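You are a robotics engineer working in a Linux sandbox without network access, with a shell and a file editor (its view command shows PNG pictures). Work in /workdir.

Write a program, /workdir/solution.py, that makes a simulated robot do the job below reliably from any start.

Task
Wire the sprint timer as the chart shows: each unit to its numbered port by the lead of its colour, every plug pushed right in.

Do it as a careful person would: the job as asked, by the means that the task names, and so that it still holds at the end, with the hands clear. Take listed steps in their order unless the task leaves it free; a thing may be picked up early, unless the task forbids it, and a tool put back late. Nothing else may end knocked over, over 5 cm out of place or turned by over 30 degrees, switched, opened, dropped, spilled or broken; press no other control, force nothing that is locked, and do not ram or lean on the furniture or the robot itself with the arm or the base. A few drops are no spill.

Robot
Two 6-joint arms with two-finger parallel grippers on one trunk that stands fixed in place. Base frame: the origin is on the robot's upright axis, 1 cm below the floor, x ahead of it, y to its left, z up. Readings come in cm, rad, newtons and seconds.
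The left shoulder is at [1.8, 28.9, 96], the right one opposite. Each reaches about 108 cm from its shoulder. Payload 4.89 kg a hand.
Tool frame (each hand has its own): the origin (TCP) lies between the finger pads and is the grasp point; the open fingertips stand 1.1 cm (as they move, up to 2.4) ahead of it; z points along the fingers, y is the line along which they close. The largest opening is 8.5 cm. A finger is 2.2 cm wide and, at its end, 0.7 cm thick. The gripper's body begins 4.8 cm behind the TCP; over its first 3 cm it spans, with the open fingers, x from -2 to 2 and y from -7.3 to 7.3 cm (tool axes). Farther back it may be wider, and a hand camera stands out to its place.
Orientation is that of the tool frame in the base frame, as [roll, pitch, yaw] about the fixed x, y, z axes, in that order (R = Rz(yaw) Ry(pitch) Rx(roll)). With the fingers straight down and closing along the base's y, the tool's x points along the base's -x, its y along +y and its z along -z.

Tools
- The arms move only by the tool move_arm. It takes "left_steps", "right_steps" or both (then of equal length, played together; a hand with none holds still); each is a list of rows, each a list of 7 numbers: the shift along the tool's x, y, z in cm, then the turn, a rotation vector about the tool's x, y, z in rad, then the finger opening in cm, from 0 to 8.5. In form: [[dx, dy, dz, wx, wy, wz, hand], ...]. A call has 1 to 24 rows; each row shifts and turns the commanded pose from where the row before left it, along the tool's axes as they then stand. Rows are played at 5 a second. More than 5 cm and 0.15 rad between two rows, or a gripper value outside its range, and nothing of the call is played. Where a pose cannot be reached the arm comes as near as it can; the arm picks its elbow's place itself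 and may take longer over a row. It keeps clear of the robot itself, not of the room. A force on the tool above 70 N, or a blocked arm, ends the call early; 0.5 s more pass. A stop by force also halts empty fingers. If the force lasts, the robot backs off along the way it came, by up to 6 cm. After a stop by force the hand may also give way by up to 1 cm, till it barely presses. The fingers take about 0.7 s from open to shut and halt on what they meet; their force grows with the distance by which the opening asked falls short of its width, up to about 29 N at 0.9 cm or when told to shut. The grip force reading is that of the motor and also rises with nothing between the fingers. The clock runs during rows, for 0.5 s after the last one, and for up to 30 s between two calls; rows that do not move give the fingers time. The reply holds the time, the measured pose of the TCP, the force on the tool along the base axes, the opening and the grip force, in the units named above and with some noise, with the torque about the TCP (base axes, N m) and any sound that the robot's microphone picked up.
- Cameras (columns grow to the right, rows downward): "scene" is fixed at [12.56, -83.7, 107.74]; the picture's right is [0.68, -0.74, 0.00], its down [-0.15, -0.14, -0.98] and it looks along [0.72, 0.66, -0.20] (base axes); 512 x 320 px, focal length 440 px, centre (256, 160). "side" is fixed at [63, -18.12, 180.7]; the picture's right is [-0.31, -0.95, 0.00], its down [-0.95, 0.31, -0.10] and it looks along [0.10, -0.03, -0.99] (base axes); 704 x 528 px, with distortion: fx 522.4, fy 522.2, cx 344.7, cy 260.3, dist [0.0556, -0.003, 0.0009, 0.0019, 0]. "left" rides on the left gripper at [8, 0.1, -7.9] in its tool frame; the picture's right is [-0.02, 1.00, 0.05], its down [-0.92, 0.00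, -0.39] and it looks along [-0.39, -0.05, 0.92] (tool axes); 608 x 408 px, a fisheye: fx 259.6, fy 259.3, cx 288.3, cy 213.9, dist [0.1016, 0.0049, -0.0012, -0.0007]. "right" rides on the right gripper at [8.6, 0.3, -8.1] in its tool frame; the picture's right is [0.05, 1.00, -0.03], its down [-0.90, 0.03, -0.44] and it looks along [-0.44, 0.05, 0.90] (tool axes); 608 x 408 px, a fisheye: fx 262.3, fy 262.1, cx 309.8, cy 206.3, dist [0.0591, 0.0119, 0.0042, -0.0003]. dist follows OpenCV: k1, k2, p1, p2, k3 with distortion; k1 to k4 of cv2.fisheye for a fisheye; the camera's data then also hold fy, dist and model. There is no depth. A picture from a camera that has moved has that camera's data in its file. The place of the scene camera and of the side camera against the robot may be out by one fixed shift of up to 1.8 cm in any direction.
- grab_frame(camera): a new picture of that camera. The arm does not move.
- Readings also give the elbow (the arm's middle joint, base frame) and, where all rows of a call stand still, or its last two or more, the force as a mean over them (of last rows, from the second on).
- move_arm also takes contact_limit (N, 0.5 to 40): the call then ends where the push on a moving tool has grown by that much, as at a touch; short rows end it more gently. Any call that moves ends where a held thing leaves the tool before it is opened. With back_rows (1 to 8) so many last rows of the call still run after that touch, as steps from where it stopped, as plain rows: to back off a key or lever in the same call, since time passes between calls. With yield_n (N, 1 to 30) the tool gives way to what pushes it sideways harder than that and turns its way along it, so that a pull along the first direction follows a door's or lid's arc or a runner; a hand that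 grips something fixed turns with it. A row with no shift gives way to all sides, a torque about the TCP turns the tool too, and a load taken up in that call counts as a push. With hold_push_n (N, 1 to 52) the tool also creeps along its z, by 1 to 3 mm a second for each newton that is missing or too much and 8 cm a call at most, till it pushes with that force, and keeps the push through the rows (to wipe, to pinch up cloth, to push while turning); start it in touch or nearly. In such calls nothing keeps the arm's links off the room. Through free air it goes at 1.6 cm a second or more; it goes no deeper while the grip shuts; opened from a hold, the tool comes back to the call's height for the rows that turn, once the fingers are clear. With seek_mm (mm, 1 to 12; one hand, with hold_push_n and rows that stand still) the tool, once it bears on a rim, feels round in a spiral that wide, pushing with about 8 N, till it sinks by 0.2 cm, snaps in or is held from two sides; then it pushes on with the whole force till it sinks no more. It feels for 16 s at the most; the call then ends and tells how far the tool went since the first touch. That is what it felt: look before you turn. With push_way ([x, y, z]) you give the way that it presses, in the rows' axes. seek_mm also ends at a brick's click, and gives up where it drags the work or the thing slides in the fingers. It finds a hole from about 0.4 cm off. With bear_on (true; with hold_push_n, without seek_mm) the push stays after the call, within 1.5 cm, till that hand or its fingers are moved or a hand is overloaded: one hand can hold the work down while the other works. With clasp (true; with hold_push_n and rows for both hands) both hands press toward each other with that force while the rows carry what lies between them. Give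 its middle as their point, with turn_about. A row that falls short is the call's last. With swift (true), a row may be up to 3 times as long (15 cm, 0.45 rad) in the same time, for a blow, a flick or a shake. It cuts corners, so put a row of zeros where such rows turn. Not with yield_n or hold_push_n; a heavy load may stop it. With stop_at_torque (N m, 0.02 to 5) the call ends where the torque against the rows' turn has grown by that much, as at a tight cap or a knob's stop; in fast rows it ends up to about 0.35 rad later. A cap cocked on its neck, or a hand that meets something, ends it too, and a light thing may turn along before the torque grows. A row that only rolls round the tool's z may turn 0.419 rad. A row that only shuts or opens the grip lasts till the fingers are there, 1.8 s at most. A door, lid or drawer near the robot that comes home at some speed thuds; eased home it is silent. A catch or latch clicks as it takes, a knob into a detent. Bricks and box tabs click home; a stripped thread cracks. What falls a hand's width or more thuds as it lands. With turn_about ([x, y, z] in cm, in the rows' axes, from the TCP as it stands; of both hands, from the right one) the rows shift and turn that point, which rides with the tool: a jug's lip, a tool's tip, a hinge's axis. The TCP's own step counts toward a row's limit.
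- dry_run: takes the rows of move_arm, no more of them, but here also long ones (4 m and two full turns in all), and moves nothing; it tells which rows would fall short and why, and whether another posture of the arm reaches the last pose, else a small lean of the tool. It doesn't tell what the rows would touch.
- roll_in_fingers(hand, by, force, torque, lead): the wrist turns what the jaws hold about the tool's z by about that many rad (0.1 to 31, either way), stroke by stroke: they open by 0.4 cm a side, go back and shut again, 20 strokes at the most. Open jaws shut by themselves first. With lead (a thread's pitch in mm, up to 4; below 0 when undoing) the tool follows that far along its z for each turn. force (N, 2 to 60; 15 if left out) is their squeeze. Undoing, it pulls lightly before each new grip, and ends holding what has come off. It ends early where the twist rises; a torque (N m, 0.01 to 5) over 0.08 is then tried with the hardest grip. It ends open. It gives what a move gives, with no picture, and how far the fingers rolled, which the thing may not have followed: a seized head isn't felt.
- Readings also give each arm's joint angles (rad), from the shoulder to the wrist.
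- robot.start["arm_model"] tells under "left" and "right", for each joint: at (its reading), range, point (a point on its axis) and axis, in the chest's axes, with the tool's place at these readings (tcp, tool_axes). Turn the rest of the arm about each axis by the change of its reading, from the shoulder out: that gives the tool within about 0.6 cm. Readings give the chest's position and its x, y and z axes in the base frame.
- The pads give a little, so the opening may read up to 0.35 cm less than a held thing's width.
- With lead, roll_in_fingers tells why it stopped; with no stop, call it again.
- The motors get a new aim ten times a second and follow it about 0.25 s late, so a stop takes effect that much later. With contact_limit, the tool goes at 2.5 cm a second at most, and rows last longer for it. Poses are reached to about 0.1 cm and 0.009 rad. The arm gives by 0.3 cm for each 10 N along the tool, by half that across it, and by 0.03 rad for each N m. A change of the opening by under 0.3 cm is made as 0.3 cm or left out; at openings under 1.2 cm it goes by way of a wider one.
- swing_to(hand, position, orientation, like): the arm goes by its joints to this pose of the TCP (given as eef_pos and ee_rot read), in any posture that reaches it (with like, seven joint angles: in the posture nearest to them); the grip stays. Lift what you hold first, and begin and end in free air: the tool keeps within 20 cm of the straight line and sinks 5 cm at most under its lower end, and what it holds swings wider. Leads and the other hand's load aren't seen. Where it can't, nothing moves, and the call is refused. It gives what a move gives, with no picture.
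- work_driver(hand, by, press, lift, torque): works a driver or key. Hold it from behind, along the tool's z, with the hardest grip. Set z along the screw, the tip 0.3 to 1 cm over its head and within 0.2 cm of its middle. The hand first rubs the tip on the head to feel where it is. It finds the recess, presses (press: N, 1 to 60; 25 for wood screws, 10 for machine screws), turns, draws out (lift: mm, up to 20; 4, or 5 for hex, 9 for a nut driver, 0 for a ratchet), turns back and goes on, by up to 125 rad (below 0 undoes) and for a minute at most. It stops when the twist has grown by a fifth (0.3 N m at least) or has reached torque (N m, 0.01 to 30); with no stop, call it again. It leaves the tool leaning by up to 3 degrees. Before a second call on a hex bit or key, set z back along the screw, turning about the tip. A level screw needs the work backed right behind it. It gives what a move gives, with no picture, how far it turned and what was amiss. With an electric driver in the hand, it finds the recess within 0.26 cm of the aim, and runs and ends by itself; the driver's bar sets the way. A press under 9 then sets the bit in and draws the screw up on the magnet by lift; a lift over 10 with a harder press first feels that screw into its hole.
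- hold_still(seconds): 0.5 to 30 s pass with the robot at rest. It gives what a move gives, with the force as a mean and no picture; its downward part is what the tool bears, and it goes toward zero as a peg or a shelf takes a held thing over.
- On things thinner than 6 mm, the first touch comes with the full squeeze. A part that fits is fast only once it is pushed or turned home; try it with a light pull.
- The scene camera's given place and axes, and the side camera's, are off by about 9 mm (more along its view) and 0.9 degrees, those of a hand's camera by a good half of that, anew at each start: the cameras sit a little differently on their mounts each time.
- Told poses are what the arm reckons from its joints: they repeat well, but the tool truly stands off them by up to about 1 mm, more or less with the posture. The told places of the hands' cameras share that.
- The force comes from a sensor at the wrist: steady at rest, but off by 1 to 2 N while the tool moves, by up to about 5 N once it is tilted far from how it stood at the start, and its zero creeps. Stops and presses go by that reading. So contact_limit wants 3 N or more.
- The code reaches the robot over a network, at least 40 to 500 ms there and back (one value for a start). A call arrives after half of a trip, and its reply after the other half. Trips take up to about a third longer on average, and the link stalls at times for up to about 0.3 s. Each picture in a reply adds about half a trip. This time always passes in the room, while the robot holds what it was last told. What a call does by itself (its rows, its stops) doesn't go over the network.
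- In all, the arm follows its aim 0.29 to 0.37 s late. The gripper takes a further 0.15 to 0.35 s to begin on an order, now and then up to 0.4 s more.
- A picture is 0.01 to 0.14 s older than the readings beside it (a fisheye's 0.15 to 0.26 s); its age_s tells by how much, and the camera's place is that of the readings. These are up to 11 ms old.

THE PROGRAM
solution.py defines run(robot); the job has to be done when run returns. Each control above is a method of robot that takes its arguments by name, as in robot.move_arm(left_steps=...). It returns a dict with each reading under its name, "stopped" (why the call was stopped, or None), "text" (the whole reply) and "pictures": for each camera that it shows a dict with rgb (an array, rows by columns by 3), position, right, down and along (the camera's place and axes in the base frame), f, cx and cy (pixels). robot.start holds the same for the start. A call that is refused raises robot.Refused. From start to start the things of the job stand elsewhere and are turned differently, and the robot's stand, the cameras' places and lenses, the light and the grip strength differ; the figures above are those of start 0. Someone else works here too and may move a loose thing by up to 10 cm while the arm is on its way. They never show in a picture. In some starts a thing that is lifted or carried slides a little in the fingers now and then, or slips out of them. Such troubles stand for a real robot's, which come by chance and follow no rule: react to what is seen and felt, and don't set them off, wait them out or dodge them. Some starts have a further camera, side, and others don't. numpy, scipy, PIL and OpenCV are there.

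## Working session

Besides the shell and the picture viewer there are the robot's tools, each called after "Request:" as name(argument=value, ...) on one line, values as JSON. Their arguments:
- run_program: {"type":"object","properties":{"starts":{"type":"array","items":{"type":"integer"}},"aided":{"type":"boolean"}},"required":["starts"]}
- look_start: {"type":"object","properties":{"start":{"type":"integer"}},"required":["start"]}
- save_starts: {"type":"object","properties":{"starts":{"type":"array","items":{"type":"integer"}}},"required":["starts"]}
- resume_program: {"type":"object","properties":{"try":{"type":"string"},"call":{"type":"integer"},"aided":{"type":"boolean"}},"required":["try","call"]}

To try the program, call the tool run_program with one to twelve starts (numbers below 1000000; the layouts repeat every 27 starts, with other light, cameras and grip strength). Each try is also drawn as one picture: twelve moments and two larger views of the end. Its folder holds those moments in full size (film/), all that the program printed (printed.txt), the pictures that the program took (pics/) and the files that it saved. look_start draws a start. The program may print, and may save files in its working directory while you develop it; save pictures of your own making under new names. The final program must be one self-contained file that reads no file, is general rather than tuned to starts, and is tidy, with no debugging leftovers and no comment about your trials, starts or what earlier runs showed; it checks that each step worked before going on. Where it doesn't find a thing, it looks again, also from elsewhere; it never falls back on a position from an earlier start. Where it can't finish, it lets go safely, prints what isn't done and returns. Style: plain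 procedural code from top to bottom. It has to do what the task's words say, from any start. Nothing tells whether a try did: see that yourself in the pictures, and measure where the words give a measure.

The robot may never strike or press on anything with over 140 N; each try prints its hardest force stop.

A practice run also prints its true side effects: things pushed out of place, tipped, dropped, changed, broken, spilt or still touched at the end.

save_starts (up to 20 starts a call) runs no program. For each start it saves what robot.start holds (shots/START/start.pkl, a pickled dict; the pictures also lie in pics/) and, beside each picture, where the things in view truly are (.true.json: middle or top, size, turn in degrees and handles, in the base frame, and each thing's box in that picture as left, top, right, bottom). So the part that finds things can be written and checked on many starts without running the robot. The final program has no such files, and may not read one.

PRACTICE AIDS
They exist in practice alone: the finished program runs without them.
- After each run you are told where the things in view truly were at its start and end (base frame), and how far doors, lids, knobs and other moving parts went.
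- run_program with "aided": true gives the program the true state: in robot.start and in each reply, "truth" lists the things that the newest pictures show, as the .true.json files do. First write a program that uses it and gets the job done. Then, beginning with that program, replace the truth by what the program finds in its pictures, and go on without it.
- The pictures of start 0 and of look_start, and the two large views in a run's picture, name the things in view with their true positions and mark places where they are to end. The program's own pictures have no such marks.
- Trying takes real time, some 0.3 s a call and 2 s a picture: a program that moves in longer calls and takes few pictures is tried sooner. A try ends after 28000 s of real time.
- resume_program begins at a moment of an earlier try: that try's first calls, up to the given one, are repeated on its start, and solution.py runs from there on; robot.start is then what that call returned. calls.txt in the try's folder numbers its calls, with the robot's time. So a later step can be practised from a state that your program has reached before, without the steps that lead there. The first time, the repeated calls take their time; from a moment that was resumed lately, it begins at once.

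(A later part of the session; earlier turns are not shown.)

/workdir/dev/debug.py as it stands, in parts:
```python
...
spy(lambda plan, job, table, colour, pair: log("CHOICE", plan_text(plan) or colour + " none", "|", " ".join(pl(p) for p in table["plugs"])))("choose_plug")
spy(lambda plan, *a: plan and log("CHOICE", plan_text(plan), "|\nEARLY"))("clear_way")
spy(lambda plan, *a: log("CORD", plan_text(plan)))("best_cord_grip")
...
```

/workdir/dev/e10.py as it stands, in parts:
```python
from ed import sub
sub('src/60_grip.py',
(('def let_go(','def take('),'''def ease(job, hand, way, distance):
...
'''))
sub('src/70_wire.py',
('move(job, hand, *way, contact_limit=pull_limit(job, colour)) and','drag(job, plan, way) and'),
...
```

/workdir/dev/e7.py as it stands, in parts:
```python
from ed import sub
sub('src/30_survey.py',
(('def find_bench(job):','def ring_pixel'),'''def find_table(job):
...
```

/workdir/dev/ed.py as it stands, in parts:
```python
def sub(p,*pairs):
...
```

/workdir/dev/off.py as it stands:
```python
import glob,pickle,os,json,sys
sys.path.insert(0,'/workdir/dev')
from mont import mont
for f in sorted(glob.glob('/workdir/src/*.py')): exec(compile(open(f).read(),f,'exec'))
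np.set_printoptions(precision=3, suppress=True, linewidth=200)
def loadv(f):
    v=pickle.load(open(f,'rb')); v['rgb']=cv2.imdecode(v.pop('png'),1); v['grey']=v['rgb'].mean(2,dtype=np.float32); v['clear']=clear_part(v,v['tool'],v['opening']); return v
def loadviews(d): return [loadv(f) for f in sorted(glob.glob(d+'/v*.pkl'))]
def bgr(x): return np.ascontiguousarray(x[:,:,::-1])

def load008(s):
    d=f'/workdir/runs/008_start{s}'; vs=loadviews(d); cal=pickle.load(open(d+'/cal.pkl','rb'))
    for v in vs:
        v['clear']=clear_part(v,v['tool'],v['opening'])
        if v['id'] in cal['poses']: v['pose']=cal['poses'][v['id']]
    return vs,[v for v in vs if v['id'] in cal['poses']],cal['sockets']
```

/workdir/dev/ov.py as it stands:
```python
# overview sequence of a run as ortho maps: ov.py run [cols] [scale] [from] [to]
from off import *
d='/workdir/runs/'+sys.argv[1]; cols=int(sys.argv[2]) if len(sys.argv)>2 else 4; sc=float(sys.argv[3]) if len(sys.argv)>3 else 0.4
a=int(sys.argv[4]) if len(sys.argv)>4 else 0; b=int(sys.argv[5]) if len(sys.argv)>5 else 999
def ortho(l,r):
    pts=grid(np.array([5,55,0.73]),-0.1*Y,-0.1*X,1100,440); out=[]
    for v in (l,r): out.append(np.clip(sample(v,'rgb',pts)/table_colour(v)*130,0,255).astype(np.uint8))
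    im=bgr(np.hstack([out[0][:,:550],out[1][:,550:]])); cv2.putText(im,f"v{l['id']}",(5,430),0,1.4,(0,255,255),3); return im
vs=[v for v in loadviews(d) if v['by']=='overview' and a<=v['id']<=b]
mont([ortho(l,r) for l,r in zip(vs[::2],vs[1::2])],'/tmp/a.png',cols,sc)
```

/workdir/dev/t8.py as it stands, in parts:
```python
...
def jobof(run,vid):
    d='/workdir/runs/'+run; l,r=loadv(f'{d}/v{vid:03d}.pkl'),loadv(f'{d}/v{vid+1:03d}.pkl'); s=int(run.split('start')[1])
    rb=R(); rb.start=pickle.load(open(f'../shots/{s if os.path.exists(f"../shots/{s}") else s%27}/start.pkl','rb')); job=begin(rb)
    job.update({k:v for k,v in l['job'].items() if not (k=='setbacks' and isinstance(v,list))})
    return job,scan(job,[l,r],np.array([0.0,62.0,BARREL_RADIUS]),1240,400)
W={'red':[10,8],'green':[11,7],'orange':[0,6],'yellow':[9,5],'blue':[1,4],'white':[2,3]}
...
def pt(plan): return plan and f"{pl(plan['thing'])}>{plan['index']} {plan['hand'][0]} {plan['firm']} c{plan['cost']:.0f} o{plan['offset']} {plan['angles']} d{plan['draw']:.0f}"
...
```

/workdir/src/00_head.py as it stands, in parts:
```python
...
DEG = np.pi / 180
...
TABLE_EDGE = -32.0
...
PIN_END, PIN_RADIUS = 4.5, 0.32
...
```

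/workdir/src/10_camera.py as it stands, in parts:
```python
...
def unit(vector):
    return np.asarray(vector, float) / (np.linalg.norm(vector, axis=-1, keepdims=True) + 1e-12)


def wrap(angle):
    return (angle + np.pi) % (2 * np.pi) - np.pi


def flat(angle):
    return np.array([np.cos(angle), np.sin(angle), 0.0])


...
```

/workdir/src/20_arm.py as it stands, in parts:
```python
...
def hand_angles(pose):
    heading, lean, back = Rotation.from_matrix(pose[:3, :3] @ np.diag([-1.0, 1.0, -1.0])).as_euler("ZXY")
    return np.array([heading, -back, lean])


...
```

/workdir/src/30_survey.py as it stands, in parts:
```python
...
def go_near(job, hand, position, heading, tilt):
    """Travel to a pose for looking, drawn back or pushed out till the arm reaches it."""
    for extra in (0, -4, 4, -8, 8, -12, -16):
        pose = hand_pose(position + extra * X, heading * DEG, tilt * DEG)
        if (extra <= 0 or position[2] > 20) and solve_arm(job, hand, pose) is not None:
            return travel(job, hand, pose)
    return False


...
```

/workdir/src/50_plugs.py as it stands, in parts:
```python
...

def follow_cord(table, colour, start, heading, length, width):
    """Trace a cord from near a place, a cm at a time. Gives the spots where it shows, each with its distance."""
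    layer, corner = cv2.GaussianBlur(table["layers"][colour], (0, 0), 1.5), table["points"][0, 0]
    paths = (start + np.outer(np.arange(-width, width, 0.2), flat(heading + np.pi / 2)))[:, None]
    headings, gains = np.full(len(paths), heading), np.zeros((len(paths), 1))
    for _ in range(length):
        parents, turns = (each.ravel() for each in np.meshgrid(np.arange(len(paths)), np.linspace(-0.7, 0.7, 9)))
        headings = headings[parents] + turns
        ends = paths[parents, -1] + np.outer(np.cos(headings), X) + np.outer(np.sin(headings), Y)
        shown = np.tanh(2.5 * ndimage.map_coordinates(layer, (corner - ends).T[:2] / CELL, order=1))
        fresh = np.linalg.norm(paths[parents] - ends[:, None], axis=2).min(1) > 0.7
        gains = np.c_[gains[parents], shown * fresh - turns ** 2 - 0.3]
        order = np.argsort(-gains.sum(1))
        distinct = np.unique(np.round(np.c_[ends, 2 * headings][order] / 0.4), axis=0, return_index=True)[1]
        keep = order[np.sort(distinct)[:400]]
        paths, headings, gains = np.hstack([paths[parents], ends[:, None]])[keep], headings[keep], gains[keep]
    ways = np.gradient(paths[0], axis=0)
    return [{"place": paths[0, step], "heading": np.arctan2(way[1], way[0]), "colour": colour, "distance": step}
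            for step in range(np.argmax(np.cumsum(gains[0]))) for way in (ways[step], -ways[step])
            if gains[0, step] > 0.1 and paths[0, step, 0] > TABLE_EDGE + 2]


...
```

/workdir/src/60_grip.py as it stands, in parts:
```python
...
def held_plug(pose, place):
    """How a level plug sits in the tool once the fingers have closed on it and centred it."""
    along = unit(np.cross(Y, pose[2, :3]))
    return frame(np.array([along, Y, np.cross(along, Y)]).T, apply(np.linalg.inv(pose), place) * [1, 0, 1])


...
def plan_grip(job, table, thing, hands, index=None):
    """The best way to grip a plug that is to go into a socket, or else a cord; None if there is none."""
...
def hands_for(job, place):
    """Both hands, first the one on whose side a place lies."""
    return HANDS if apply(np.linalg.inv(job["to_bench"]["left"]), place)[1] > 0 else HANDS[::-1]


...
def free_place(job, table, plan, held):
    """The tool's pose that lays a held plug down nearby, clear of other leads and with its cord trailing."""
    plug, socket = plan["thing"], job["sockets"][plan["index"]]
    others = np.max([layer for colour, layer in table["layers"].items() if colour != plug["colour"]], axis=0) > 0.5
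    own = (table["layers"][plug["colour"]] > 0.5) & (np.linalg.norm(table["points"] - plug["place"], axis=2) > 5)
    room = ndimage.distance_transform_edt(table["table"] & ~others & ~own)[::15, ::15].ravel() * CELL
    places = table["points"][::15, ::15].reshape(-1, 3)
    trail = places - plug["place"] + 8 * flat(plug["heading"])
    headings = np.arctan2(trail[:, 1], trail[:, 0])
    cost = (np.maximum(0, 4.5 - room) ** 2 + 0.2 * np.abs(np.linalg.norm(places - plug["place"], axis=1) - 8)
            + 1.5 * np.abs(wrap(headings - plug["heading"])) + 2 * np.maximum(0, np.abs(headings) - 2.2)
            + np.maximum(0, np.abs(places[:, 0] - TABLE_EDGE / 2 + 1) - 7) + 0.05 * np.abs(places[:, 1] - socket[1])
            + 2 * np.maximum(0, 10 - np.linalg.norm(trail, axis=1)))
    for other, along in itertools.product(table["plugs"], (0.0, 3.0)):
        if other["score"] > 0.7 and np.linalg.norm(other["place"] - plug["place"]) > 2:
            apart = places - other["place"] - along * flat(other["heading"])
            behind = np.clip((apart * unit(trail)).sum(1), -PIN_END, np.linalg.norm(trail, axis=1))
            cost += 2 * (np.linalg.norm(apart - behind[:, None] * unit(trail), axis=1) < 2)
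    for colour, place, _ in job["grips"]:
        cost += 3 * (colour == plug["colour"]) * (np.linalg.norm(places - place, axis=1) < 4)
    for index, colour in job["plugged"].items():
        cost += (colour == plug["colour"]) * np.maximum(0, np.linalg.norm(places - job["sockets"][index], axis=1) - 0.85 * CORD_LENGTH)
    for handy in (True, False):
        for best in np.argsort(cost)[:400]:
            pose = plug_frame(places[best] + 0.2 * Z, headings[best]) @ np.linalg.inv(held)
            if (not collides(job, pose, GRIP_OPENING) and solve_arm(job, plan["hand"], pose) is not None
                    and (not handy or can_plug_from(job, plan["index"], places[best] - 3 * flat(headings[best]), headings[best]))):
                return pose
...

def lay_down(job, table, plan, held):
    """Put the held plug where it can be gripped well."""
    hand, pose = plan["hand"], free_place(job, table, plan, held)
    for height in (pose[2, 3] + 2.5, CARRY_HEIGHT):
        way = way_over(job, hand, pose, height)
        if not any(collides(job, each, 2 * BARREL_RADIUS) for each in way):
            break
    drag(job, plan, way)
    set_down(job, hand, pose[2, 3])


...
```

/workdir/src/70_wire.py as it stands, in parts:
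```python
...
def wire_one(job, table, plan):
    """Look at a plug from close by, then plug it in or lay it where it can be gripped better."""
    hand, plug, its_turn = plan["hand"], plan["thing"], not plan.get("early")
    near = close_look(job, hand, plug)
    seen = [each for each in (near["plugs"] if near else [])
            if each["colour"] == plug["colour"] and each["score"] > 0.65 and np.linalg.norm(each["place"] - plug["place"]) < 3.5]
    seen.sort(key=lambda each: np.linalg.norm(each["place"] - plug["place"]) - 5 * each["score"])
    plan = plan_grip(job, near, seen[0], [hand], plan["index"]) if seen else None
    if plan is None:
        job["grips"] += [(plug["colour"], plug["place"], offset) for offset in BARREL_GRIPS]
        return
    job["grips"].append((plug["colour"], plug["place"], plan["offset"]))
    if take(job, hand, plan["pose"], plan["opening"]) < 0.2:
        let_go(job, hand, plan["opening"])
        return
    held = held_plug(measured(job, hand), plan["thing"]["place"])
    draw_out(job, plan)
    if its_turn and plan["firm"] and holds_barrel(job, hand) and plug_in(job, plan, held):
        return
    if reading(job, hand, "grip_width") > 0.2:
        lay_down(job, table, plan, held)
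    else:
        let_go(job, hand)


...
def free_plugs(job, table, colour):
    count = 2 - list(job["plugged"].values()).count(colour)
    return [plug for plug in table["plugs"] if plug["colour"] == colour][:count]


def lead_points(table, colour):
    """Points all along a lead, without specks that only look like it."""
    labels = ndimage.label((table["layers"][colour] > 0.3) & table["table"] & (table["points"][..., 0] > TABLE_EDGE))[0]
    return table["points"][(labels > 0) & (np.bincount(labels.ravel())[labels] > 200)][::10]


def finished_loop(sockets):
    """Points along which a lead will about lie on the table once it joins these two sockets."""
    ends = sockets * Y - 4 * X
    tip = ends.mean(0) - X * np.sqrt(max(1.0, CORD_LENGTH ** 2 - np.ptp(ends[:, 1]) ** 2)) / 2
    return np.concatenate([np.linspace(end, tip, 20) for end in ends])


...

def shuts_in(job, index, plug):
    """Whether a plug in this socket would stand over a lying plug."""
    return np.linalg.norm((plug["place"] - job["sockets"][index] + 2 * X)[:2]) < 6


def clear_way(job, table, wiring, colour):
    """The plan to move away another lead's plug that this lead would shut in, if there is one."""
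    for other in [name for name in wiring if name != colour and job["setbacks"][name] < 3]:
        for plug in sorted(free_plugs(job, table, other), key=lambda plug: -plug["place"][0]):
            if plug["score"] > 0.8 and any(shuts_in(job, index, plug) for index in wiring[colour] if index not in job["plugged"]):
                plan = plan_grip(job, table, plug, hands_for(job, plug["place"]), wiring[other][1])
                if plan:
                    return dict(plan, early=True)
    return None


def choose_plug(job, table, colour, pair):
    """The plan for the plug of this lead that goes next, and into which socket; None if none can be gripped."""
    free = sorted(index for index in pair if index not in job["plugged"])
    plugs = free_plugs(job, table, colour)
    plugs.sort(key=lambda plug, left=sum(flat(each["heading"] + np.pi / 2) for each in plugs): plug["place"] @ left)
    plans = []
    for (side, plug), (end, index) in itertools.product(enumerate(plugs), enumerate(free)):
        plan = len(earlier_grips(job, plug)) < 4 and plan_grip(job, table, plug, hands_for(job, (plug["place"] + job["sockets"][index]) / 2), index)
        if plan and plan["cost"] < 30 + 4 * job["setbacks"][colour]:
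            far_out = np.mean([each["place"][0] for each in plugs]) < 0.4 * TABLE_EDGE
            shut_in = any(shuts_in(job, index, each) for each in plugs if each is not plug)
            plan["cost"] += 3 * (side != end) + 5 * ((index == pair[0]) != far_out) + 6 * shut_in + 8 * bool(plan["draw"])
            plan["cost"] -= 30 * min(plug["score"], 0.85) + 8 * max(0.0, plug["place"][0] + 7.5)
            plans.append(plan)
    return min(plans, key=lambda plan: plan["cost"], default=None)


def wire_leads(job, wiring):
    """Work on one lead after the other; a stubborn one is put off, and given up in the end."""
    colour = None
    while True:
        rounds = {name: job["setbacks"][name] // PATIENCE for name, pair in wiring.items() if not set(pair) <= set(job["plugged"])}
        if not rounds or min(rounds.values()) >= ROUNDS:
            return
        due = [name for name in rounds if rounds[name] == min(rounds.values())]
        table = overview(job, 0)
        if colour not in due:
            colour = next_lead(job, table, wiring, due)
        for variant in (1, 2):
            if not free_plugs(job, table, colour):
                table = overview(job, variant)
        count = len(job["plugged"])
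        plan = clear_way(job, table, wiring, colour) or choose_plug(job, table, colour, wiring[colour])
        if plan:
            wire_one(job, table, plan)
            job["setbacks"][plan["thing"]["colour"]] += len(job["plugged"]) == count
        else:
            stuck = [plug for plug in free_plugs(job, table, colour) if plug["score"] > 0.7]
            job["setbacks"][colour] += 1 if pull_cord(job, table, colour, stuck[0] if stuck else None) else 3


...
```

Request:
run_program(starts=[15,17,18,19,21,24,25,26])

```text
start 15: the program ran to its end; ended at 1115 s after 575 calls; force stops 0; side effects: none; picture: runs/014_start15/film.png
truly, at the start (base frame, cm): green lead middle [66.8, -27.6, 75.2]; green plug middle [62.1, -10.9, 75.6], turned 9.0 degrees; green plug middle [66.1, -10.2, 75.6], turned 9.0 degrees; red lead middle [75.9, 16.1, 75.2]; red plug middle [70.4, -0.4, 75.6], turned 168.0 degrees; red plug middle [74.4, -1.2, 75.6], turned 168.0 degrees; yellow lead middle [67.9, 21.1, 75.2]; yellow plug middle [61.3, 5.0, 75.6], turned 164.0 degrees; yellow plug middle [65.2, 3.9, 75.6], turned 164.0 degrees; white lead middle [79.1, -30.7, 75.2]; white plug middle [80.8, -13.3, 75.6], turned -12.0 degrees; white plug middle [84.8, -14.2, 75.6], turned -12.0 degrees; blue lead middle [85.3, 15.4, 75.2]; blue plug middle [80.7, -1.1, 75.6], turned 166.0 degrees; blue plug middle [84.5, -2.0, 75.6], turned 166.0 degrees; orange lead middle [70.1, -42.2, 75.2]
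truly, at the end (base frame, cm): green lead middle [74.4, 11.6, 78.2]; green plug middle [88.0, -1.7, 78.9], turned 88.0 degrees; green plug middle [89.5, 29.2, 78.9], turned -93.0 degrees; red lead middle [74.2, 7.6, 77.2]; red plug middle [88.1, 2.7, 78.9], turned -93.0 degrees; red plug middle [89.0, 19.7, 78.9], turned -93.0 degrees; yellow lead middle [72.9, 3.9, 76.3]; yellow plug middle [87.6, -10.5, 78.9], turned -93.0 degrees; yellow plug middle [88.6, 10.2, 78.9], turned -93.0 degrees; white lead middle [76.6, -31.4, 77.6]; white plug middle [86.8, -26.8, 78.9], turned -93.0 degrees; white plug middle [87.1, -19.3, 78.9], turned -93.0 degrees; blue lead middle [70.8, -26.9, 76.4]; blue plug middle [86.3, -36.3, 78.9], turned -93.0 degrees; blue plug middle [87.3, -14.9, 78.9], turned -93.0 degrees; orange lead middle [71.7, -25.7, 76.2]
All plugs are home.

start 17: the program ran to its end; ended at 1710 s after 719 calls; force stops 0; side effects: st blue lead a on the floor; st blue lead b on the floor; picture: runs/014_start17/film.png
truly, at the start (base frame, cm): green lead middle [47.2, -45.8, 73.9]; green plug middle [49.5, -28.5, 74.3], turned -14.0 degrees; green plug middle [53.4, -29.5, 74.3], turned -14.0 degrees; red lead middle [70.1, 13.7, 73.9]; red plug middle [63.3, -1.7, 74.3], turned 162.0 degrees; red plug middle [66.3, -3.8, 74.3], turned 162.0 degrees; yellow lead middle [61.7, 4.7, 73.9]; yellow plug middle [52.5, -10.9, 74.3], turned 155.0 degrees; yellow plug middle [56.8, -11.3, 74.3], turned 159.0 degrees; white lead middle [58.6, -43.5, 73.9]; white plug middle [65.4, -27.4, 74.3], turned -30.0 degrees; white plug middle [68.9, -29.4, 74.3], turned -30.0 degrees; blue lead middle [75.7, 1.8, 73.9]; blue plug middle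 [69.3, -14.4, 74.3], turned 165.0 degrees; blue plug middle [73.1, -15.4, 74.3], turned 165.0 degrees; orange lead middle [59.7, -31.0, 74.0]
truly, at the end (base frame, cm): green lead middle [72.6, 7.9, 75.3]; green plug middle [86.8, 18.6, 77.6], turned -105.0 degrees; green plug middle [78.8, -11.2, 77.6], turned -105.0 degrees; red lead middle [68.5, 4.0, 74.9]; red plug middle [79.9, -7.0, 77.6], turned -105.0 degrees; red plug middle [84.3, 9.4, 77.6], turned -105.0 degrees; yellow lead middle [65.9, -4.4, 75.4]; yellow plug middle [81.8, 0.3, 77.6], turned -105.0 degrees; yellow plug middle [76.6, -19.7, 77.6], turned -105.0 degrees; white lead middle [59.3, -35.5, 74.9]; white plug middle [72.4, -35.5, 77.6], turned -105.0 degrees; white plug middle [74.3, -28.3, 77.6], turned -105.0 degrees; blue lead middle [37.1, -25.2, -0.1]; blue plug middle [46.5, -25.7, 0.3], turned -56.0 degrees; blue plug middle [51.4, -33.9, 0.3], turned -161.0 degrees; orange lead middle [58.0, -31.0, 75.1]
Not done: the blue lead at its unit; the blue lead at its port

start 18: the program ran to its end; ended at 1218 s after 596 calls; force stops 0; side effects: none; picture: runs/014_start18/film.png
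truly, at the start (base frame, cm): green lead middle [45.9, -46.6, 73.5]; green plug middle [48.3, -29.4, 74.0], turned -15.0 degrees; green plug middle [52.2, -30.4, 74.0], turned -15.0 degrees; red lead middle [72.0, 9.9, 73.5]; red plug middle [62.8, -4.9, 74.0], turned 155.0 degrees; red plug middle [66.4, -6.6, 74.0], turned 155.0 degrees; yellow lead middle [49.5, 0.4, 70.2]; yellow plug middle [53.1, -15.8, 74.0], turned 24.0 degrees; yellow plug middle [56.6, -13.8, 74.0], turned 25.0 degrees; white lead middle [62.8, -57.0, 73.5]; white plug middle [65.2, -39.7, 74.0], turned -20.0 degrees; white plug middle [69.1, -40.8, 74.0], turned -14.0 degrees; blue lead middle [77.5, -6.1, 73.5]; blue plug middle [69.5, -20.2, 74.0], turned 140.0 degrees; blue plug middle [72.5, -22.8, 74.0], turned 140.0 degrees; orange lead middle [59.4, -41.3, 73.5]
truly, at the end (base frame, cm): green lead middle [67.0, -0.1, 74.8]; green plug middle [84.9, 11.5, 77.3], turned -103.0 degrees; green plug middle [77.7, -18.6, 77.3], turned -103.0 degrees; red lead middle [65.5, -2.2, 74.7]; red plug middle [82.6, 2.3, 77.2], turned -103.0 degrees; red plug middle [78.7, -14.3, 77.2], turned -104.0 degrees; yellow lead middle [62.4, -12.8, 74.8]; yellow plug middle [75.6, -27.1, 77.2], turned -103.0 degrees; yellow plug middle [80.5, -7.0, 77.2], turned 75.0 degrees; white lead middle [63.5, -45.5, 75.6]; white plug middle [71.9, -43.0, 77.3], turned -103.0 degrees; white plug middle [73.6, -35.7, 77.3], turned -103.0 degrees; blue lead middle [67.8, -30.9, 77.0]; blue plug middle [69.7, -52.2, 77.2], turned -104.0 degrees; blue plug middle [74.7, -31.4, 77.3], turned -104.0 degrees; orange lead middle [57.3, -38.6, 74.8]
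All plugs are home.

start 19: the program ran to its end; ended at 1435 s after 622 calls; force stops 0; side effects: none; picture: runs/014_start19/film.png
truly, at the start (base frame, cm): green lead middle [59.8, -24.6, 74.8]; green plug middle [61.6, -7.2, 75.2], turned -13.0 degrees; green plug middle [65.6, -8.1, 75.2], turned -13.0 degrees; red lead middle [73.7, 15.8, 74.8]; red plug middle [70.9, -1.4, 75.2], turned 178.0 degrees; red plug middle [74.9, -1.6, 75.2], turned 178.0 degrees; yellow lead middle [66.3, 21.6, 74.8]; yellow plug middle [61.0, 5.0, 75.2], turned 169.0 degrees; yellow plug middle [64.9, 4.2, 75.2], turned 169.0 degrees; white lead middle [77.8, -37.6, 74.8]; white plug middle [77.8, -20.2, 75.2], turned -6.0 degrees; white plug middle [81.7, -20.6, 75.2], turned -6.0 degrees; blue lead middle [81.7, 22.9, 74.8]; blue plug middle [80.1, 5.6, 75.2], turned -179.0 degrees; blue plug middle [84.1, 5.6, 75.2], turned -179.0 degrees; orange lead middle [74.2, -27.2, 74.8]
truly, at the end (base frame, cm): green lead middle [75.8, 11.4, 76.4]; green plug middle [89.2, 31.7, 78.5], turned -92.0 degrees; green plug middle [88.1, 0.8, 78.5], turned -92.0 degrees; red lead middle [73.3, 15.3, 76.0]; red plug middle [88.9, 22.2, 78.5], turned -92.0 degrees; red plug middle [88.2, 5.3, 78.5], turned -92.0 degrees; yellow lead middle [72.9, 6.7, 76.2]; yellow plug middle [87.8, -7.9, 78.5], turned -92.0 degrees; yellow plug middle [88.5, 12.7, 78.5], turned -92.0 degrees; white lead middle [78.1, -29.1, 75.7]; white plug middle [87.2, -24.2, 78.5], turned -92.0 degrees; white plug middle [87.4, -16.7, 78.5], turned -92.0 degrees; blue lead middle [78.5, -17.0, 76.8]; blue plug middle [87.7, -12.3, 78.5], turned -92.0 degrees; blue plug middle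 [86.9, -33.7, 78.5], turned -92.0 degrees; orange lead middle [73.2, -20.5, 75.8]
All plugs are home.

start 21: the program ran to its end; ended at 1147 s after 572 calls; force stops 0; side effects: none; picture: runs/014_start21/film.png
truly, at the start (base frame, cm): green lead middle [62.4, -29.1, 75.2]; green plug middle [58.7, -12.1, 75.6], turned 6.0 degrees; green plug middle [62.8, -11.7, 75.6], turned 6.0 degrees; red lead middle [64.6, 27.4, 75.2]; red plug middle [64.9, 10.0, 75.6], turned -172.0 degrees; red plug middle [68.9, 10.5, 75.6], turned -172.0 degrees; yellow lead middle [59.6, 18.8, 75.2]; yellow plug middle [56.7, 2.4, 75.6], turned 163.0 degrees; yellow plug middle [60.6, 1.2, 75.6], turned 163.0 degrees; white lead middle [77.7, -18.5, 75.2]; white plug middle [76.9, -1.1, 75.6], turned -4.0 degrees; white plug middle [80.9, -1.3, 75.6], turned -4.0 degrees; blue lead middle [76.0, 33.8, 75.2]; blue plug middle [72.6, 16.8, 75.6], turned 173.0 degrees; blue plug middle [76.5, 16.4, 75.6], turned 173.0 degrees; orange lead middle [68.7, -19.1, 75.2]
truly, at the end (base frame, cm): green lead middle [68.8, 27.3, 76.4]; green plug middle [79.5, 40.9, 78.9], turned -85.0 degrees; green plug middle [82.5, 10.1, 78.9], turned -85.0 degrees; red lead middle [66.1, 23.3, 76.2]; red plug middle [82.1, 14.5, 78.9], turned -84.0 degrees; red plug middle [80.4, 31.4, 78.9], turned -84.0 degrees; yellow lead middle [67.2, 13.9, 76.3]; yellow plug middle [83.4, 1.4, 78.9], turned -85.0 degrees; yellow plug middle [81.4, 22.0, 78.9], turned -85.0 degrees; white lead middle [70.5, -18.1, 76.4]; white plug middle [85.0, -14.9, 78.9], turned -84.0 degrees; white plug middle [84.3, -7.4, 78.9], turned -84.0 degrees; blue lead middle [68.7, -15.0,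 76.3]; blue plug middle [85.9, -24.3, 78.9], turned -84.0 degrees; blue plug middle [83.8, -3.0, 78.9], turned -84.0 degrees; orange lead middle [70.6, -15.2, 76.4]
All plugs are home.

start 24: the program ran to its end; ended at 1177 s after 583 calls; force stops 0; side effects: none; picture: runs/014_start24/film.png
truly, at the start (base frame, cm): green lead middle [44.2, -28.9, 74.0]; green plug middle [50.0, -12.5, 74.7], turned -28.0 degrees; green plug middle [53.6, -14.4, 74.7], turned -28.0 degrees; red lead middle [65.3, 8.4, 74.3]; red plug middle [60.1, -8.3, 74.7], turned 169.0 degrees; red plug middle [64.1, -9.0, 74.7], turned 169.0 degrees; yellow lead middle [60.2, 16.7, 74.3]; yellow plug middle [53.8, 0.5, 74.7], turned 165.0 degrees; yellow plug middle [57.7, -0.5, 74.7], turned 165.0 degrees; white lead middle [66.0, -44.7, 74.3]; white plug middle [65.4, -28.5, 74.7], turned 14.0 degrees; white plug middle [69.3, -27.5, 74.7], turned 14.0 degrees; blue lead middle [75.5, 12.3, 74.3]; blue plug middle [71.3, -4.0, 74.7], turned 161.0 degrees; blue plug middle [75.1, -5.3, 74.7], turned 161.0 degrees; orange lead middle [49.4, -41.8, 74.3]
truly, at the end (base frame, cm): green lead middle [68.2, 10.7, 76.0]; green plug middle [83.7, 21.4, 78.0], turned 79.0 degrees; green plug middle [77.5, -8.9, 78.0], turned -102.0 degrees; red lead middle [66.0, 7.5, 75.4]; red plug middle [78.4, -4.6, 78.0], turned -101.0 degrees; red plug middle [81.7, 12.0, 78.0], turned -101.0 degrees; yellow lead middle [66.2, -0.1, 75.9]; yellow plug middle [75.8, -17.6, 78.0], turned -102.0 degrees; yellow plug middle [79.9, 2.7, 78.0], turned -102.0 degrees; white lead middle [57.0, -32.1, 75.8]; white plug middle [74.1, -26.2, 78.0], turned -101.0 degrees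; white plug middle [72.6, -33.5, 78.0], turned -101.0 degrees; blue lead middle [56.9, -30.7, 75.5]; blue plug middle [70.8, -42.9, 78.0], turned -101.0 degrees; blue plug middle [74.9, -21.9, 78.0], turned -101.0 degrees; orange lead middle [57.9, -29.7, 75.4]
All plugs are home.

start 25: the program ran to its end; ended at 1131 s after 542 calls; force stops 0; side effects: none; picture: runs/014_start25/film.png
truly, at the start (base frame, cm): green lead middle [57.6, -6.9, 74.9]; green plug middle [50.2, 8.9, 75.3], turned 18.0 degrees; green plug middle [54.1, 10.2, 75.3], turned 18.0 degrees; red lead middle [52.6, 38.2, 74.9]; red plug middle [57.5, 21.4, 75.3], turned -157.0 degrees; red plug middle [61.2, 23.0, 75.3], turned -157.0 degrees; yellow lead middle [41.3, 46.0, 74.9]; yellow plug middle [46.5, 29.3, 75.3], turned -156.0 degrees; yellow plug middle [50.2, 31.0, 75.3], turned -156.0 degrees; white lead middle [76.4, -6.7, 74.9]; white plug middle [68.6, 8.9, 75.3], turned 20.0 degrees; white plug middle [72.4, 10.3, 75.3], turned 20.0 degrees; blue lead middle [62.9, 40.9, 74.9]; blue plug middle [66.9, 23.9, 75.3], turned -160.0 degrees; blue plug middle [70.6, 25.3, 75.3], turned -160.0 degrees; orange lead middle [66.0, -9.0, 74.9]
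truly, at the end (base frame, cm): green lead middle [56.5, 44.7, 76.2]; green plug middle [66.6, 59.6, 78.6], turned -77.0 degrees; green plug middle [73.3, 29.5, 78.6], turned -78.0 degrees; red lead middle [55.2, 37.2, 76.0]; red plug middle [72.5, 33.8, 78.6], turned -77.0 degrees; red plug middle [68.7, 50.4, 78.7], turned -77.0 degrees; yellow lead middle [58.1, 32.6, 76.2]; yellow plug middle [75.3, 20.9, 78.6], turned -78.0 degrees; yellow plug middle [70.8, 41.1, 78.6], turned -77.0 degrees; white lead middle [70.4, -1.8, 76.2]; white plug middle [78.9, 5.0, 78.6], turned -77.0 degrees; white plug middle [77.3, 12.3, 78.7], turned -77.0 degrees; blue lead middle [65.3, -0.2, 76.3]; blue plug middle [80.9, -4.3, 78.6], turned -77.0 degrees; blue plug middle [76.3, 16.6, 78.6], turned -77.0 degrees; orange lead middle [64.1, 2.4, 76.1]
All plugs are home.

start 26: the program ran to its end; ended at 1205 s after 571 calls; force stops 0; side effects: none; picture: runs/014_start26/film.png
truly, at the start (base frame, cm): green lead middle [54.4, -37.6, 73.9]; green plug middle [51.5, -20.4, 74.4], turned 3.0 degrees; green plug middle [55.5, -20.2, 74.4], turned 3.0 degrees; red lead middle [64.3, 24.3, 73.9]; red plug middle [60.7, 7.3, 74.4], turned 174.0 degrees; red plug middle [64.7, 6.9, 74.4], turned 175.0 degrees; yellow lead middle [57.3, 8.5, 73.9]; yellow plug middle [52.5, -8.3, 74.4], turned 171.0 degrees; yellow plug middle [56.4, -8.9, 74.4], turned 171.0 degrees; white lead middle [74.7, -31.6, 73.9]; white plug middle [71.3, -14.5, 74.4], turned 5.0 degrees; white plug middle [75.3, -14.2, 74.4], turned 5.0 degrees; blue lead middle [72.3, 14.4, 73.9]; blue plug middle [71.6, -2.4, 74.4], turned 173.0 degrees; blue plug middle [75.5, -2.9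, 74.4], turned 173.0 degrees; orange lead middle [64.8, -37.3, 73.9]
truly, at the end (base frame, cm): green lead middle [66.0, 18.0, 75.5]; green plug middle [78.1, 31.4, 77.7], turned -90.0 degrees; green plug middle [78.2, 0.5, 77.7], turned -90.0 degrees; red lead middle [67.0, 17.9, 75.1]; red plug middle [78.1, 4.9, 77.7], turned -90.0 degrees; red plug middle [78.1, 21.8, 77.7], turned -89.0 degrees; yellow lead middle [62.9, 5.8, 75.1]; yellow plug middle [78.1, -8.3, 77.7], turned -90.0 degrees; yellow plug middle [78.0, 12.4, 77.7], turned -90.0 degrees; white lead middle [71.3, -30.1, 75.1]; white plug middle [78.2, -17.1, 77.7], turned -89.0 degrees; white plug middle [78.2, -24.6, 77.7], turned -90.0 degrees; blue lead middle [71.1, -18.8, 75.4]; blue plug middle [78.2, -12.7, 77.7], turned -90.0 degrees; blue plug middle [78.1, -34.1, 77.7], turned -90.0 degrees; orange lead middle [63.0, -24.0, 75.1]
All plugs are home.
```

```bash
cd /workdir/dev; python lg.py 014_start17 | cut -c1-330; python ov.py 014_start17 4 0.38 17 90; grep END ../runs/014*/log.txt | cut -c9-
```

```text
== 014_start17
v18 blue(-5,2,-90)s1.03>4 r shift c12 o-0.3 (0,0,15) EARLY w1.37 LAY (-21,-8,-131) NO:drag(lost)
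  ok v21:green(-24,-19,90)>11 v26:green(-22,-11,-45)>7 v31:orange(-13,1,105)>0 
v36 orange(-18,-0,108)s0.97>6 r shift c13 o2.9 (0,0,0) d5 w0.65 LAY (-27,-15,-149)
v39 orange(-23,-12,-114)s1.02>6 r shift c12 o2.9 (0,0,0) d5 w0.65 LAY (-25,-23,-104)
v42 orange(-22,-15,-87)s1.05>6 r shift c14 o4.3 (0,0,0) d5 w0.65 LAY (-23,-28,-91)
v45 orange(-22,-22,-99)s1.00>6 r shift c12 o2.9 (0,0,0) d5 w0.65 LAY (-15,-26,-63)
  ok v48:orange(-17,-21,-75)>6 
v53 blue(-25,-18,-39)s0.92>1 r shift c33 o-0.3 (0,0,0) d-4 w1.41 NO:draw_out LAY (-24,-26,-61) NO:drag
v56 blue(-25,-20,-51)s0.85>1 r shift c34 o-3.0 (0,0,0) d-4 NO:take w0.65 NO:draw_out(lost)
v59 blue(-25,-19,-45)s0.94>1 r shift c18 o3.6 (0,0,0) d5 w0.61 LAY (-23,-31,-66) thud thud
v66 blue none CORD None
v68 red(-14,11,-93)s0.86>10 l shift c12 o2.9 (0,0,0) d5 w0.61 LAY (-15,1,-94)
  ok v71:red(-15,4,-93)>10 
v76 red(-18,12,-75)s0.97>8 r shift c12 o2.9 (0,0,0) d5 w0.65 LAY (-10,6,-56)
  ok v79:red(-12,8,-57)>8 
v84 white(-6,-15,75)s1.02>3 r FIRM c2 o-0.3 (0,12,-15) w1.37 FIT 0.00,-0.05,-0,s0.69 FIT -0.04,0.00,0,s0.67 SNAP-18
v89 white(-9,-10,36)s1.00>2 r FIRM c0 o-0.3 (0,12,0) w1.41 FIT 0.04,-0.02,2,s0.82 NO:enter NO:enter(seek0.94) SNAP-16
v94 yellow(-24,2,-102)s0.72>9 r shift c16 o-3.0 (0,0,0) d-4 w0.72 LAY (-24,-4,-97)
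  ok v97:yellow(-24,-5,-96)>9 v102:yellow(-21,1,-117)>5 
v111 blue none CORD None
v117 blue none CORD None
v123 blue none CORD None
v129 blue none CORD None
v135 blue none CORD None
v141 blue none CORD None 
END ['the blue lead at its unit', 'the blue lead at its port'] {'red': 2, 'orange': 4, 'yellow': 1, 'green': 0, 'blue': 25, 'white': 0} 1706.1 cpu 108
014_start15/log.txt:END [] {'red': 0, 'orange': 1, 'yellow': 0, 'green': 3, 'blue': 2, 'white': 1} 1112.2 cpu 58
014_start17/log.txt:END ['the blue lead at its unit', 'the blue lead at its port'] {'red': 2, 'orange': 4, 'yellow': 1, 'green': 0, 'blue': 25, 'white': 0} 1706.1 cpu 108
014_start18/log.txt:END [] {'red': 1, 'orange': 1, 'yellow': 0, 'green': 1, 'blue': 3, 'white': 2} 1215.3 cpu 64
014_start19/log.txt:END [] {'red': 6, 'orange': 0, 'yellow': 1, 'green': 0, 'blue': 2, 'white': 0} 1431.2 cpu 71
014_start21/log.txt:END [] {'red': 0, 'orange': 2, 'yellow': 1, 'green': 0, 'blue': 3, 'white': 1} 1144.1 cpu 57
014_start24/log.txt:END [] {'red': 2, 'orange': 0, 'yellow': 0, 'green': 0, 'blue': 2, 'white': 2} 1174.5 cpu 58
014_start25/log.txt:END [] {'red': 0, 'orange': 1, 'yellow': 1, 'green': 0, 'blue': 2, 'white': 1} 1127.6 cpu 56
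014_start26/log.txt:END [] {'red': 1, 'orange': 0, 'yellow': 0, 'green': 0, 'blue': 4, 'white': 2} 1201.8 cpu 60
```

View /tmp/a.png

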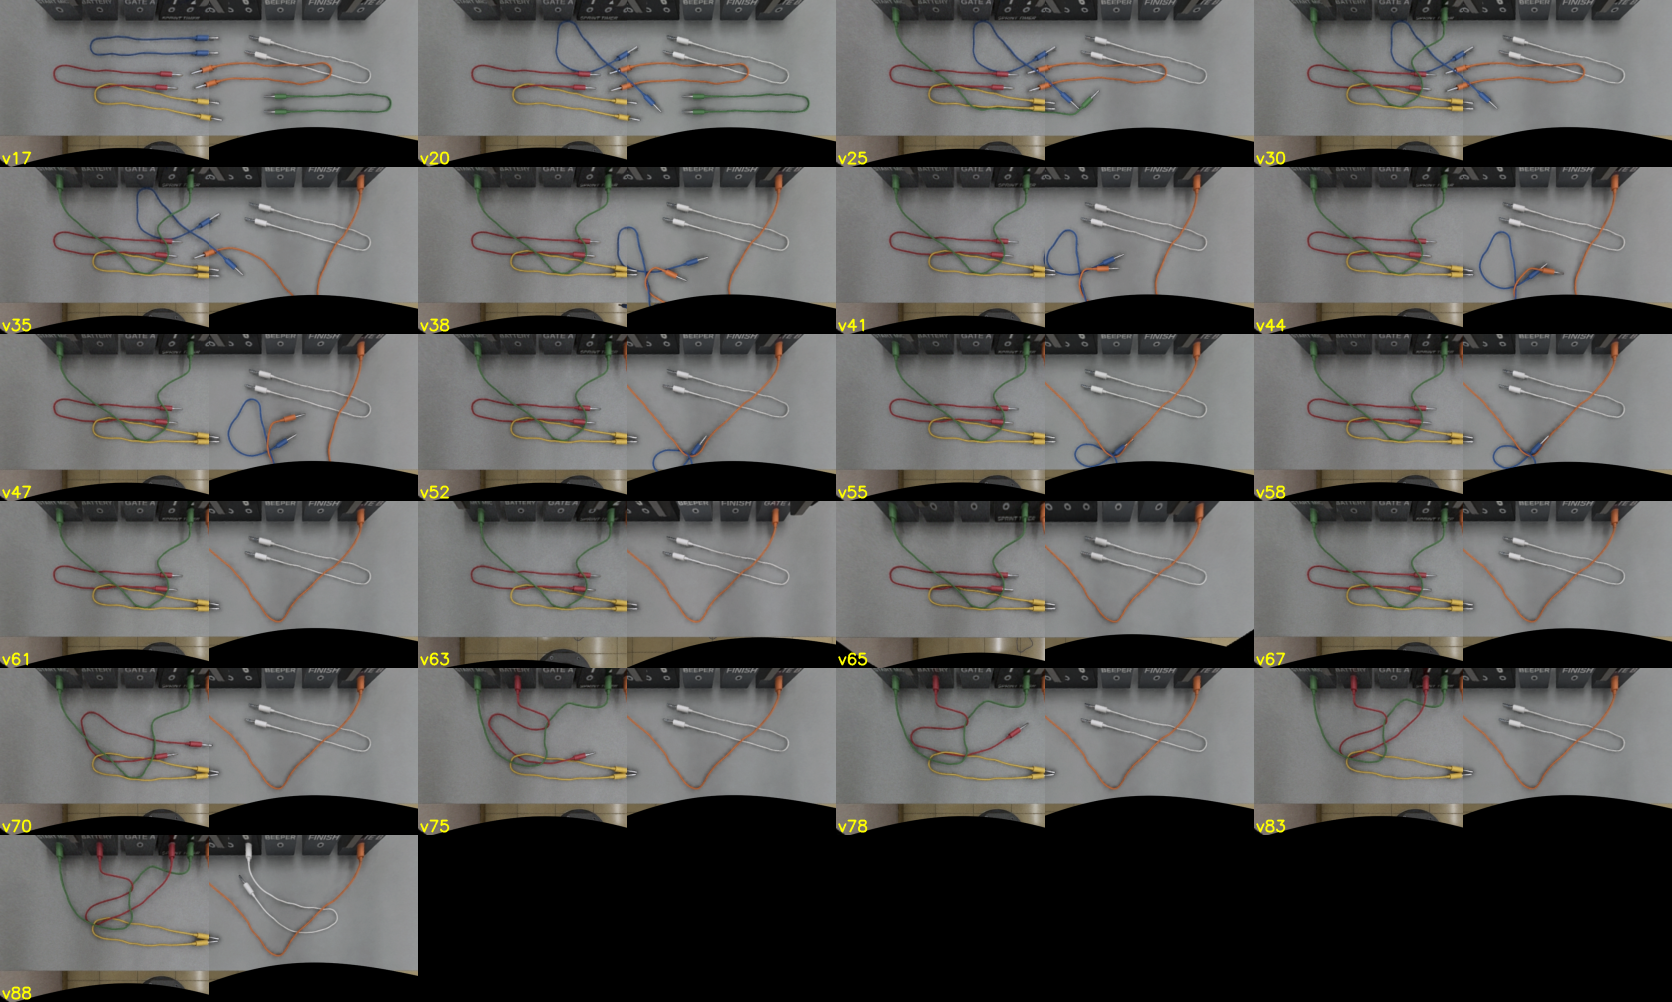

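```bash
cd /workdir/dev && cp -r ../src ../old/src014 && cat > e11.py <<'E'
from ed import sub
sub('src/30_survey.py',('heading * DEG, tilt * DEG)','heading * DEG, (tilt - 1.7 * max(extra, 0)) * DEG)'))
sub('src/70_wire.py',
(('def lead_points(','def finished_loop('),''),
(('def shuts_in(','def choose_plug('),'''def shuts_in(job, index, plug):
    """Whether a plug in this socket would stand over a lying plug."""
    x, y, _ = plug["place"] + flat(plug["heading"]) - job["sockets"][index]
    return x > -7.5 and abs(y) < 4.5


def clear_way(job, table, wiring, plan):
    """The plan to move away another lead's plug that this plan would shut in; else the plan itself."""
    for other in [name for name in wiring if name != plan["thing"]["colour"] and job["setbacks"][name] < 3]:
        for plug in sorted(free_plugs(job, table, other), key=lambda plug: -plug["place"][0]):
            if plan["firm"] and plug["score"] > 0.8 and shuts_in(job, plan["index"], plug):
                early = plan_grip(job, table, plug, hands_for(job, plug["place"]), wiring[other][1])
                if early:
                    return dict(early, early=True)
    return plan


'''),
('''        if colour not in due:
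''','''        due = [name for name in due if may_fall(job, table, name)] or due
        if colour not in due:
'''),
('''        plan = clear_way(job, table, wiring, colour) or choose_plug(job, table, colour, wiring[colour])
        if plan:
''','''        plan = choose_plug(job, table, colour, wiring[colour])
        if plan:
            plan = clear_way(job, table, wiring, plan)
'''))
sub('src/50_plugs.py',('def follow_cord(','''def lead_points(table, colour):
    """Points all along a lead, without specks that only look like it."""
    labels = ndimage.label((table["layers"][colour] > 0.3) & table["table"] & (table["points"][..., 0] > TABLE_EDGE))[0]
    return table["points"][(labels > 0) & (np.bincount(labels.ravel())[labels] > 200)][::10]


def may_fall(job, table, colour):
    """Whether a lead reaches over the table's edge with no socket to hold it."""
    return colour not in job["plugged"].values() and (lead_points(table, colour)[:, 0] < TABLE_EDGE + 1).any()


def follow_cord('''))
sub('src/60_grip.py',
(('    cost = (np.maximum(0, 4.5 - room)','    for colour, place, _ in job["grips"]:\n        cost'),'''    zone = np.interp(places[:, 0], (TABLE_EDGE, -21, -14, -10, 0), (16, 1.5, 0, 0, 10))
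    cost = (np.maximum(0, (3.5 if plan.get("early") else 4.5) - room) ** 2
            + zone * (6 if may_fall(job, table, plug["colour"]) else 1)
            + 0.2 * np.abs(np.linalg.norm(places - plug["place"], axis=1) - 8)
            + 1.5 * np.abs(wrap(headings - plug["heading"])) + 2 * np.maximum(0, np.abs(headings) - 2.2)
            + 0.05 * np.abs(places[:, 1] - socket[1]) + 2 * np.maximum(0, 10 - np.linalg.norm(trail, axis=1)))
    for other, along in itertools.product(table["plugs"], (0.0, 3.0)):
        goes_next = (other["colour"] == plug["colour"]) != plan.get("early", False)
        if goes_next and other["score"] > 0.7 and np.linalg.norm(other["place"] - plug["place"]) > 2:
            apart = places - other["place"] - along * flat(other["heading"])
            behind = np.clip((apart * unit(trail)).sum(1), -PIN_END, np.linalg.norm(trail, axis=1))
            cost += 2 * (np.linalg.norm(apart - behind[:, None] * unit(trail), axis=1) < 2)
'''))
sub('src/70_wire.py',
('''    hand, plug, its_turn = plan["hand"], plan["thing"], not plan.get("early")''','''    hand, plug, early = plan["hand"], plan["thing"], plan.get("early", False)'''),
('if its_turn and plan["firm"]','if not early and plan["firm"]'),
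('lay_down(job, table, plan, held)','lay_down(job, table, dict(plan, early=early), held)'))
sub('src/60_grip.py',('plan.get("early") else','plan["early"] else'),('plan.get("early", False)','plan["early"]'))
E
python e11.py; sed -i 's/^spy(lambda plan, \*a: plan and log("CHOICE"/spy(lambda plan, *a: plan.get("early") and log("CHOICE"/' debug.py
cat > t15.py <<'E'
from t8 import *
for run,vid,c in (('014_start17',17,'green'),('014_start17',17,'orange'),('014_start17',35,'orange'),('014_start17',38,'orange'),('014_start17',38,'blue'),('014_start17',41,'blue'),('014_start17',58,'blue'),('014_start18',17,'yellow'),('014_start24',17,'green'),('011_start3',17,'green')):
    job,table=jobof(run,vid); plan=clear_way(job,table,W,choose_plug(job,table,c,W[c])); plan.setdefault('early',False); print(run,vid,pt(plan),plan['early'],[k for k in W if may_fall(job,table,k)],[round(float(lead_points(table,k)[:,0].min(initial=0)),1) for k in W])
    if plan and (not plan['firm'] or plan['early']): p=free_place(job,table,plan,held_plug(plan['pose'],plan['thing']['place'])); print('     lay',p[:3,3],hand_angles(p)/DEG)
job,table=jobof('014_start17',17); plan=dict(choose_plug(job,table,'blue',W['blue']),early=True); print(pt(plan)); p=free_place(job,table,plan,held_plug(plan['pose'],plan['thing']['place'])); print('     lay',p[:3,3],hand_angles(p)/DEG)
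E
python t15.py;  python lg.py 014_start15 014_start18 014_start19 014_start21 014_start24 014_start25 014_start26 | grep -v "^  ok" | grep "==\|NO\|CORD\|thud\| g-\|w0.00" | cut -c1-250
```

```text
014_start17 17 green(-24,-19,90)s1.03>11 l True c-26 o-0.3 (0, 12, 0) d-0 False [] [-18.6, -25.0, -17.9, -26.7, -9.6, -16.8]
014_start17 17 orange(-13,0,105)s1.02>0 r True c-26 o-0.3 (0, 12, 0) d-0 False [] [-18.6, -25.0, -17.9, -26.7, -9.6, -16.8]
014_start17 35 orange(-18,-0,108)s0.93>6 r False c-0 o2.9 (0, 0, 0) d5 False [] [-18.2, -23.0, -28.7, -23.6, -21.8, -16.9]
     lay [-16.822   7.882   2.82 ] [96.382 -0.     0.   ]
014_start17 38 orange(-23,-12,-114)s1.01>6 r False c-1 o2.9 (0, 0, 0) d5 False [] [-18.2, -23.0, -29.2, -23.6, -29.9, -16.9]
     lay [-13.75  -17.117   2.82 ] [-64.465  -0.      0.   ]
014_start17 38 blue(-20,-17,-75)s0.96>1 r True c-22 o-0.3 (0, 12, 0) d-0 False [] [-18.2, -23.0, -29.2, -23.6, -29.9, -16.9]
014_start17 41 blue(-20,-17,-66)s0.89>1 r False c-3 o2.9 (0, 0, 0) d5 False [] [-18.2, -23.0, -30.4, -23.7, -30.1, -16.9]
     lay [-17.134 -27.768   2.82 ] [-72.625  -0.      0.   ]
014_start17 58 blue(-25,-19,-45)s0.95>1 r False c-1 o3.6 (0, 0, 0) d5 False [] [-18.2, -23.0, -27.1, -23.6, -29.7, -16.9]
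     lay [-13.27  -22.089   2.82 ] [-26.189  -0.      0.   ]
014_start18 17 yellow(-23,7,-51)s1.03>9 r True c-26 o-0.3 (0, 12, 0) d-0 False [] [-18.8, -27.6, -18.3, -29.5, -8.1, -8.7]
014_start24 17 green(-27,-4,75)s1.03>11 l True c-24 o-0.3 (0, 12, 0) d-0 False [] [-18.5, -30.5, -26.6, -26.3, -10.9, -30.3]
011_start3 17 green(-24,-8,81)s1.03>11 l False c-11 o2.9 (0, 0, 0) d-0 False [] [-23.2, -29.8, -20.7, -26.4, -10.2, -29.8]
     lay [-13.036  -3.366   2.82 ] [47.38 -0.    0.  ]
blue(-5,2,-90)s1.03>4 r False c-35 o-0.3 (0, 0, 15) d-0
     lay [-8.923 -5.21   3.008] [-104.813   -0.       0.   ]
== 014_start15
v88 green none CORD green(-6,16,48) l shift c11 o0.0 (0,0,-8) d-4 CORD green(-6,16,48) l shift c17 o0.0 (0,0,-8) d-4 w0.31 NO:let_go
== 014_start18
v26 blue(-9,-1,-78)s0.97>1 r FIRM c0 o-0.3 (0,12,0) w1.36 NO:drag LAY (-9,-8,-85)
v42 yellow(-25,5,-45)s1.06>5 r FIRM c0 o-0.3 (0,12,0) w1.39 FIT -0.02,-0.07,-1,s0.95 NO:enter NO:enter(seek1.28) SNAP-15
v89 white(-4,-18,99)s1.00>3 r shift c14 o-0.3 (0,0,-22) NO:take w1.36 LAY (-15,-13,136)
== 014_start19
v48 blue(-5,13,-87)s1.03>4 r shift c12 o-0.3 (0,0,15) w1.36 LAY (-22,2,-133) NO:drag NO:set_down
v77 red(-16,3,-75)s0.83>10 l shift c31 o-3.0 (0,0,0) d-4 NO:take w0.00
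v80 red(-16,3,-75)s0.82>10 l shift c37 o-3.0 (0,0,0) d-4 NO:take w0.00
v83 red(-16,3,-75)s0.83>10 l shift c36 o0.1 (0,0,0) d-4 NO:take w0.00
v86 red(-16,3,-75)s0.87>10 l shift c35 o0.1 (0,0,0) d-4 NO:take w0.00
v89 red none CORD red(-20,19,90) l shift c19 o0.0 (0,0,0) CORD red(-20,22,80) l shift c13 o0.0 (0,0,0) w0.24
v97 red none CORD red(-17,12,-88) l shift c14 o0.0 (0,0,0) d-4 CORD red(-17,12,-88) l shift c18 o0.0 (0,0,0) d-4 w0.32
== 014_start21
v28 white(-3,-5,81)s1.02>3 r shift c14 o-0.3 (0,0,-22) NO:take w1.36 LAY (-10,-3,120)
v49 blue(-13,13,-75)s0.84>1 r shift c35 o4.3 (0,0,0) d5 NO:take w0.00
== 014_start24
v42 blue(-10,1,-69)s0.92>1 r shift c13 o3.6 (0,0,0) d5 w0.64 LAY (-16,-9,-98) NO:drag
v55 green(-30,-10,-102)s1.05>7 r FIRM c1 o-0.7 (0,12,0) w1.40 FIT -0.04,-0.47,3,s0.93 g-0.43s0.9 w1.40 SNAP-17 
== 014_start25
v80 white(-5,-13,96)s1.05>3 l shift c12 o-0.3 (0,0,-15) NO:take w1.41 LAY (-21,-7,139)
== 014_start26
v34 white(-3,-9,96)s0.97>2 r shift c14 o-0.3 (0,0,-22) NO:take w1.32 LAY (-10,-12,144)
```

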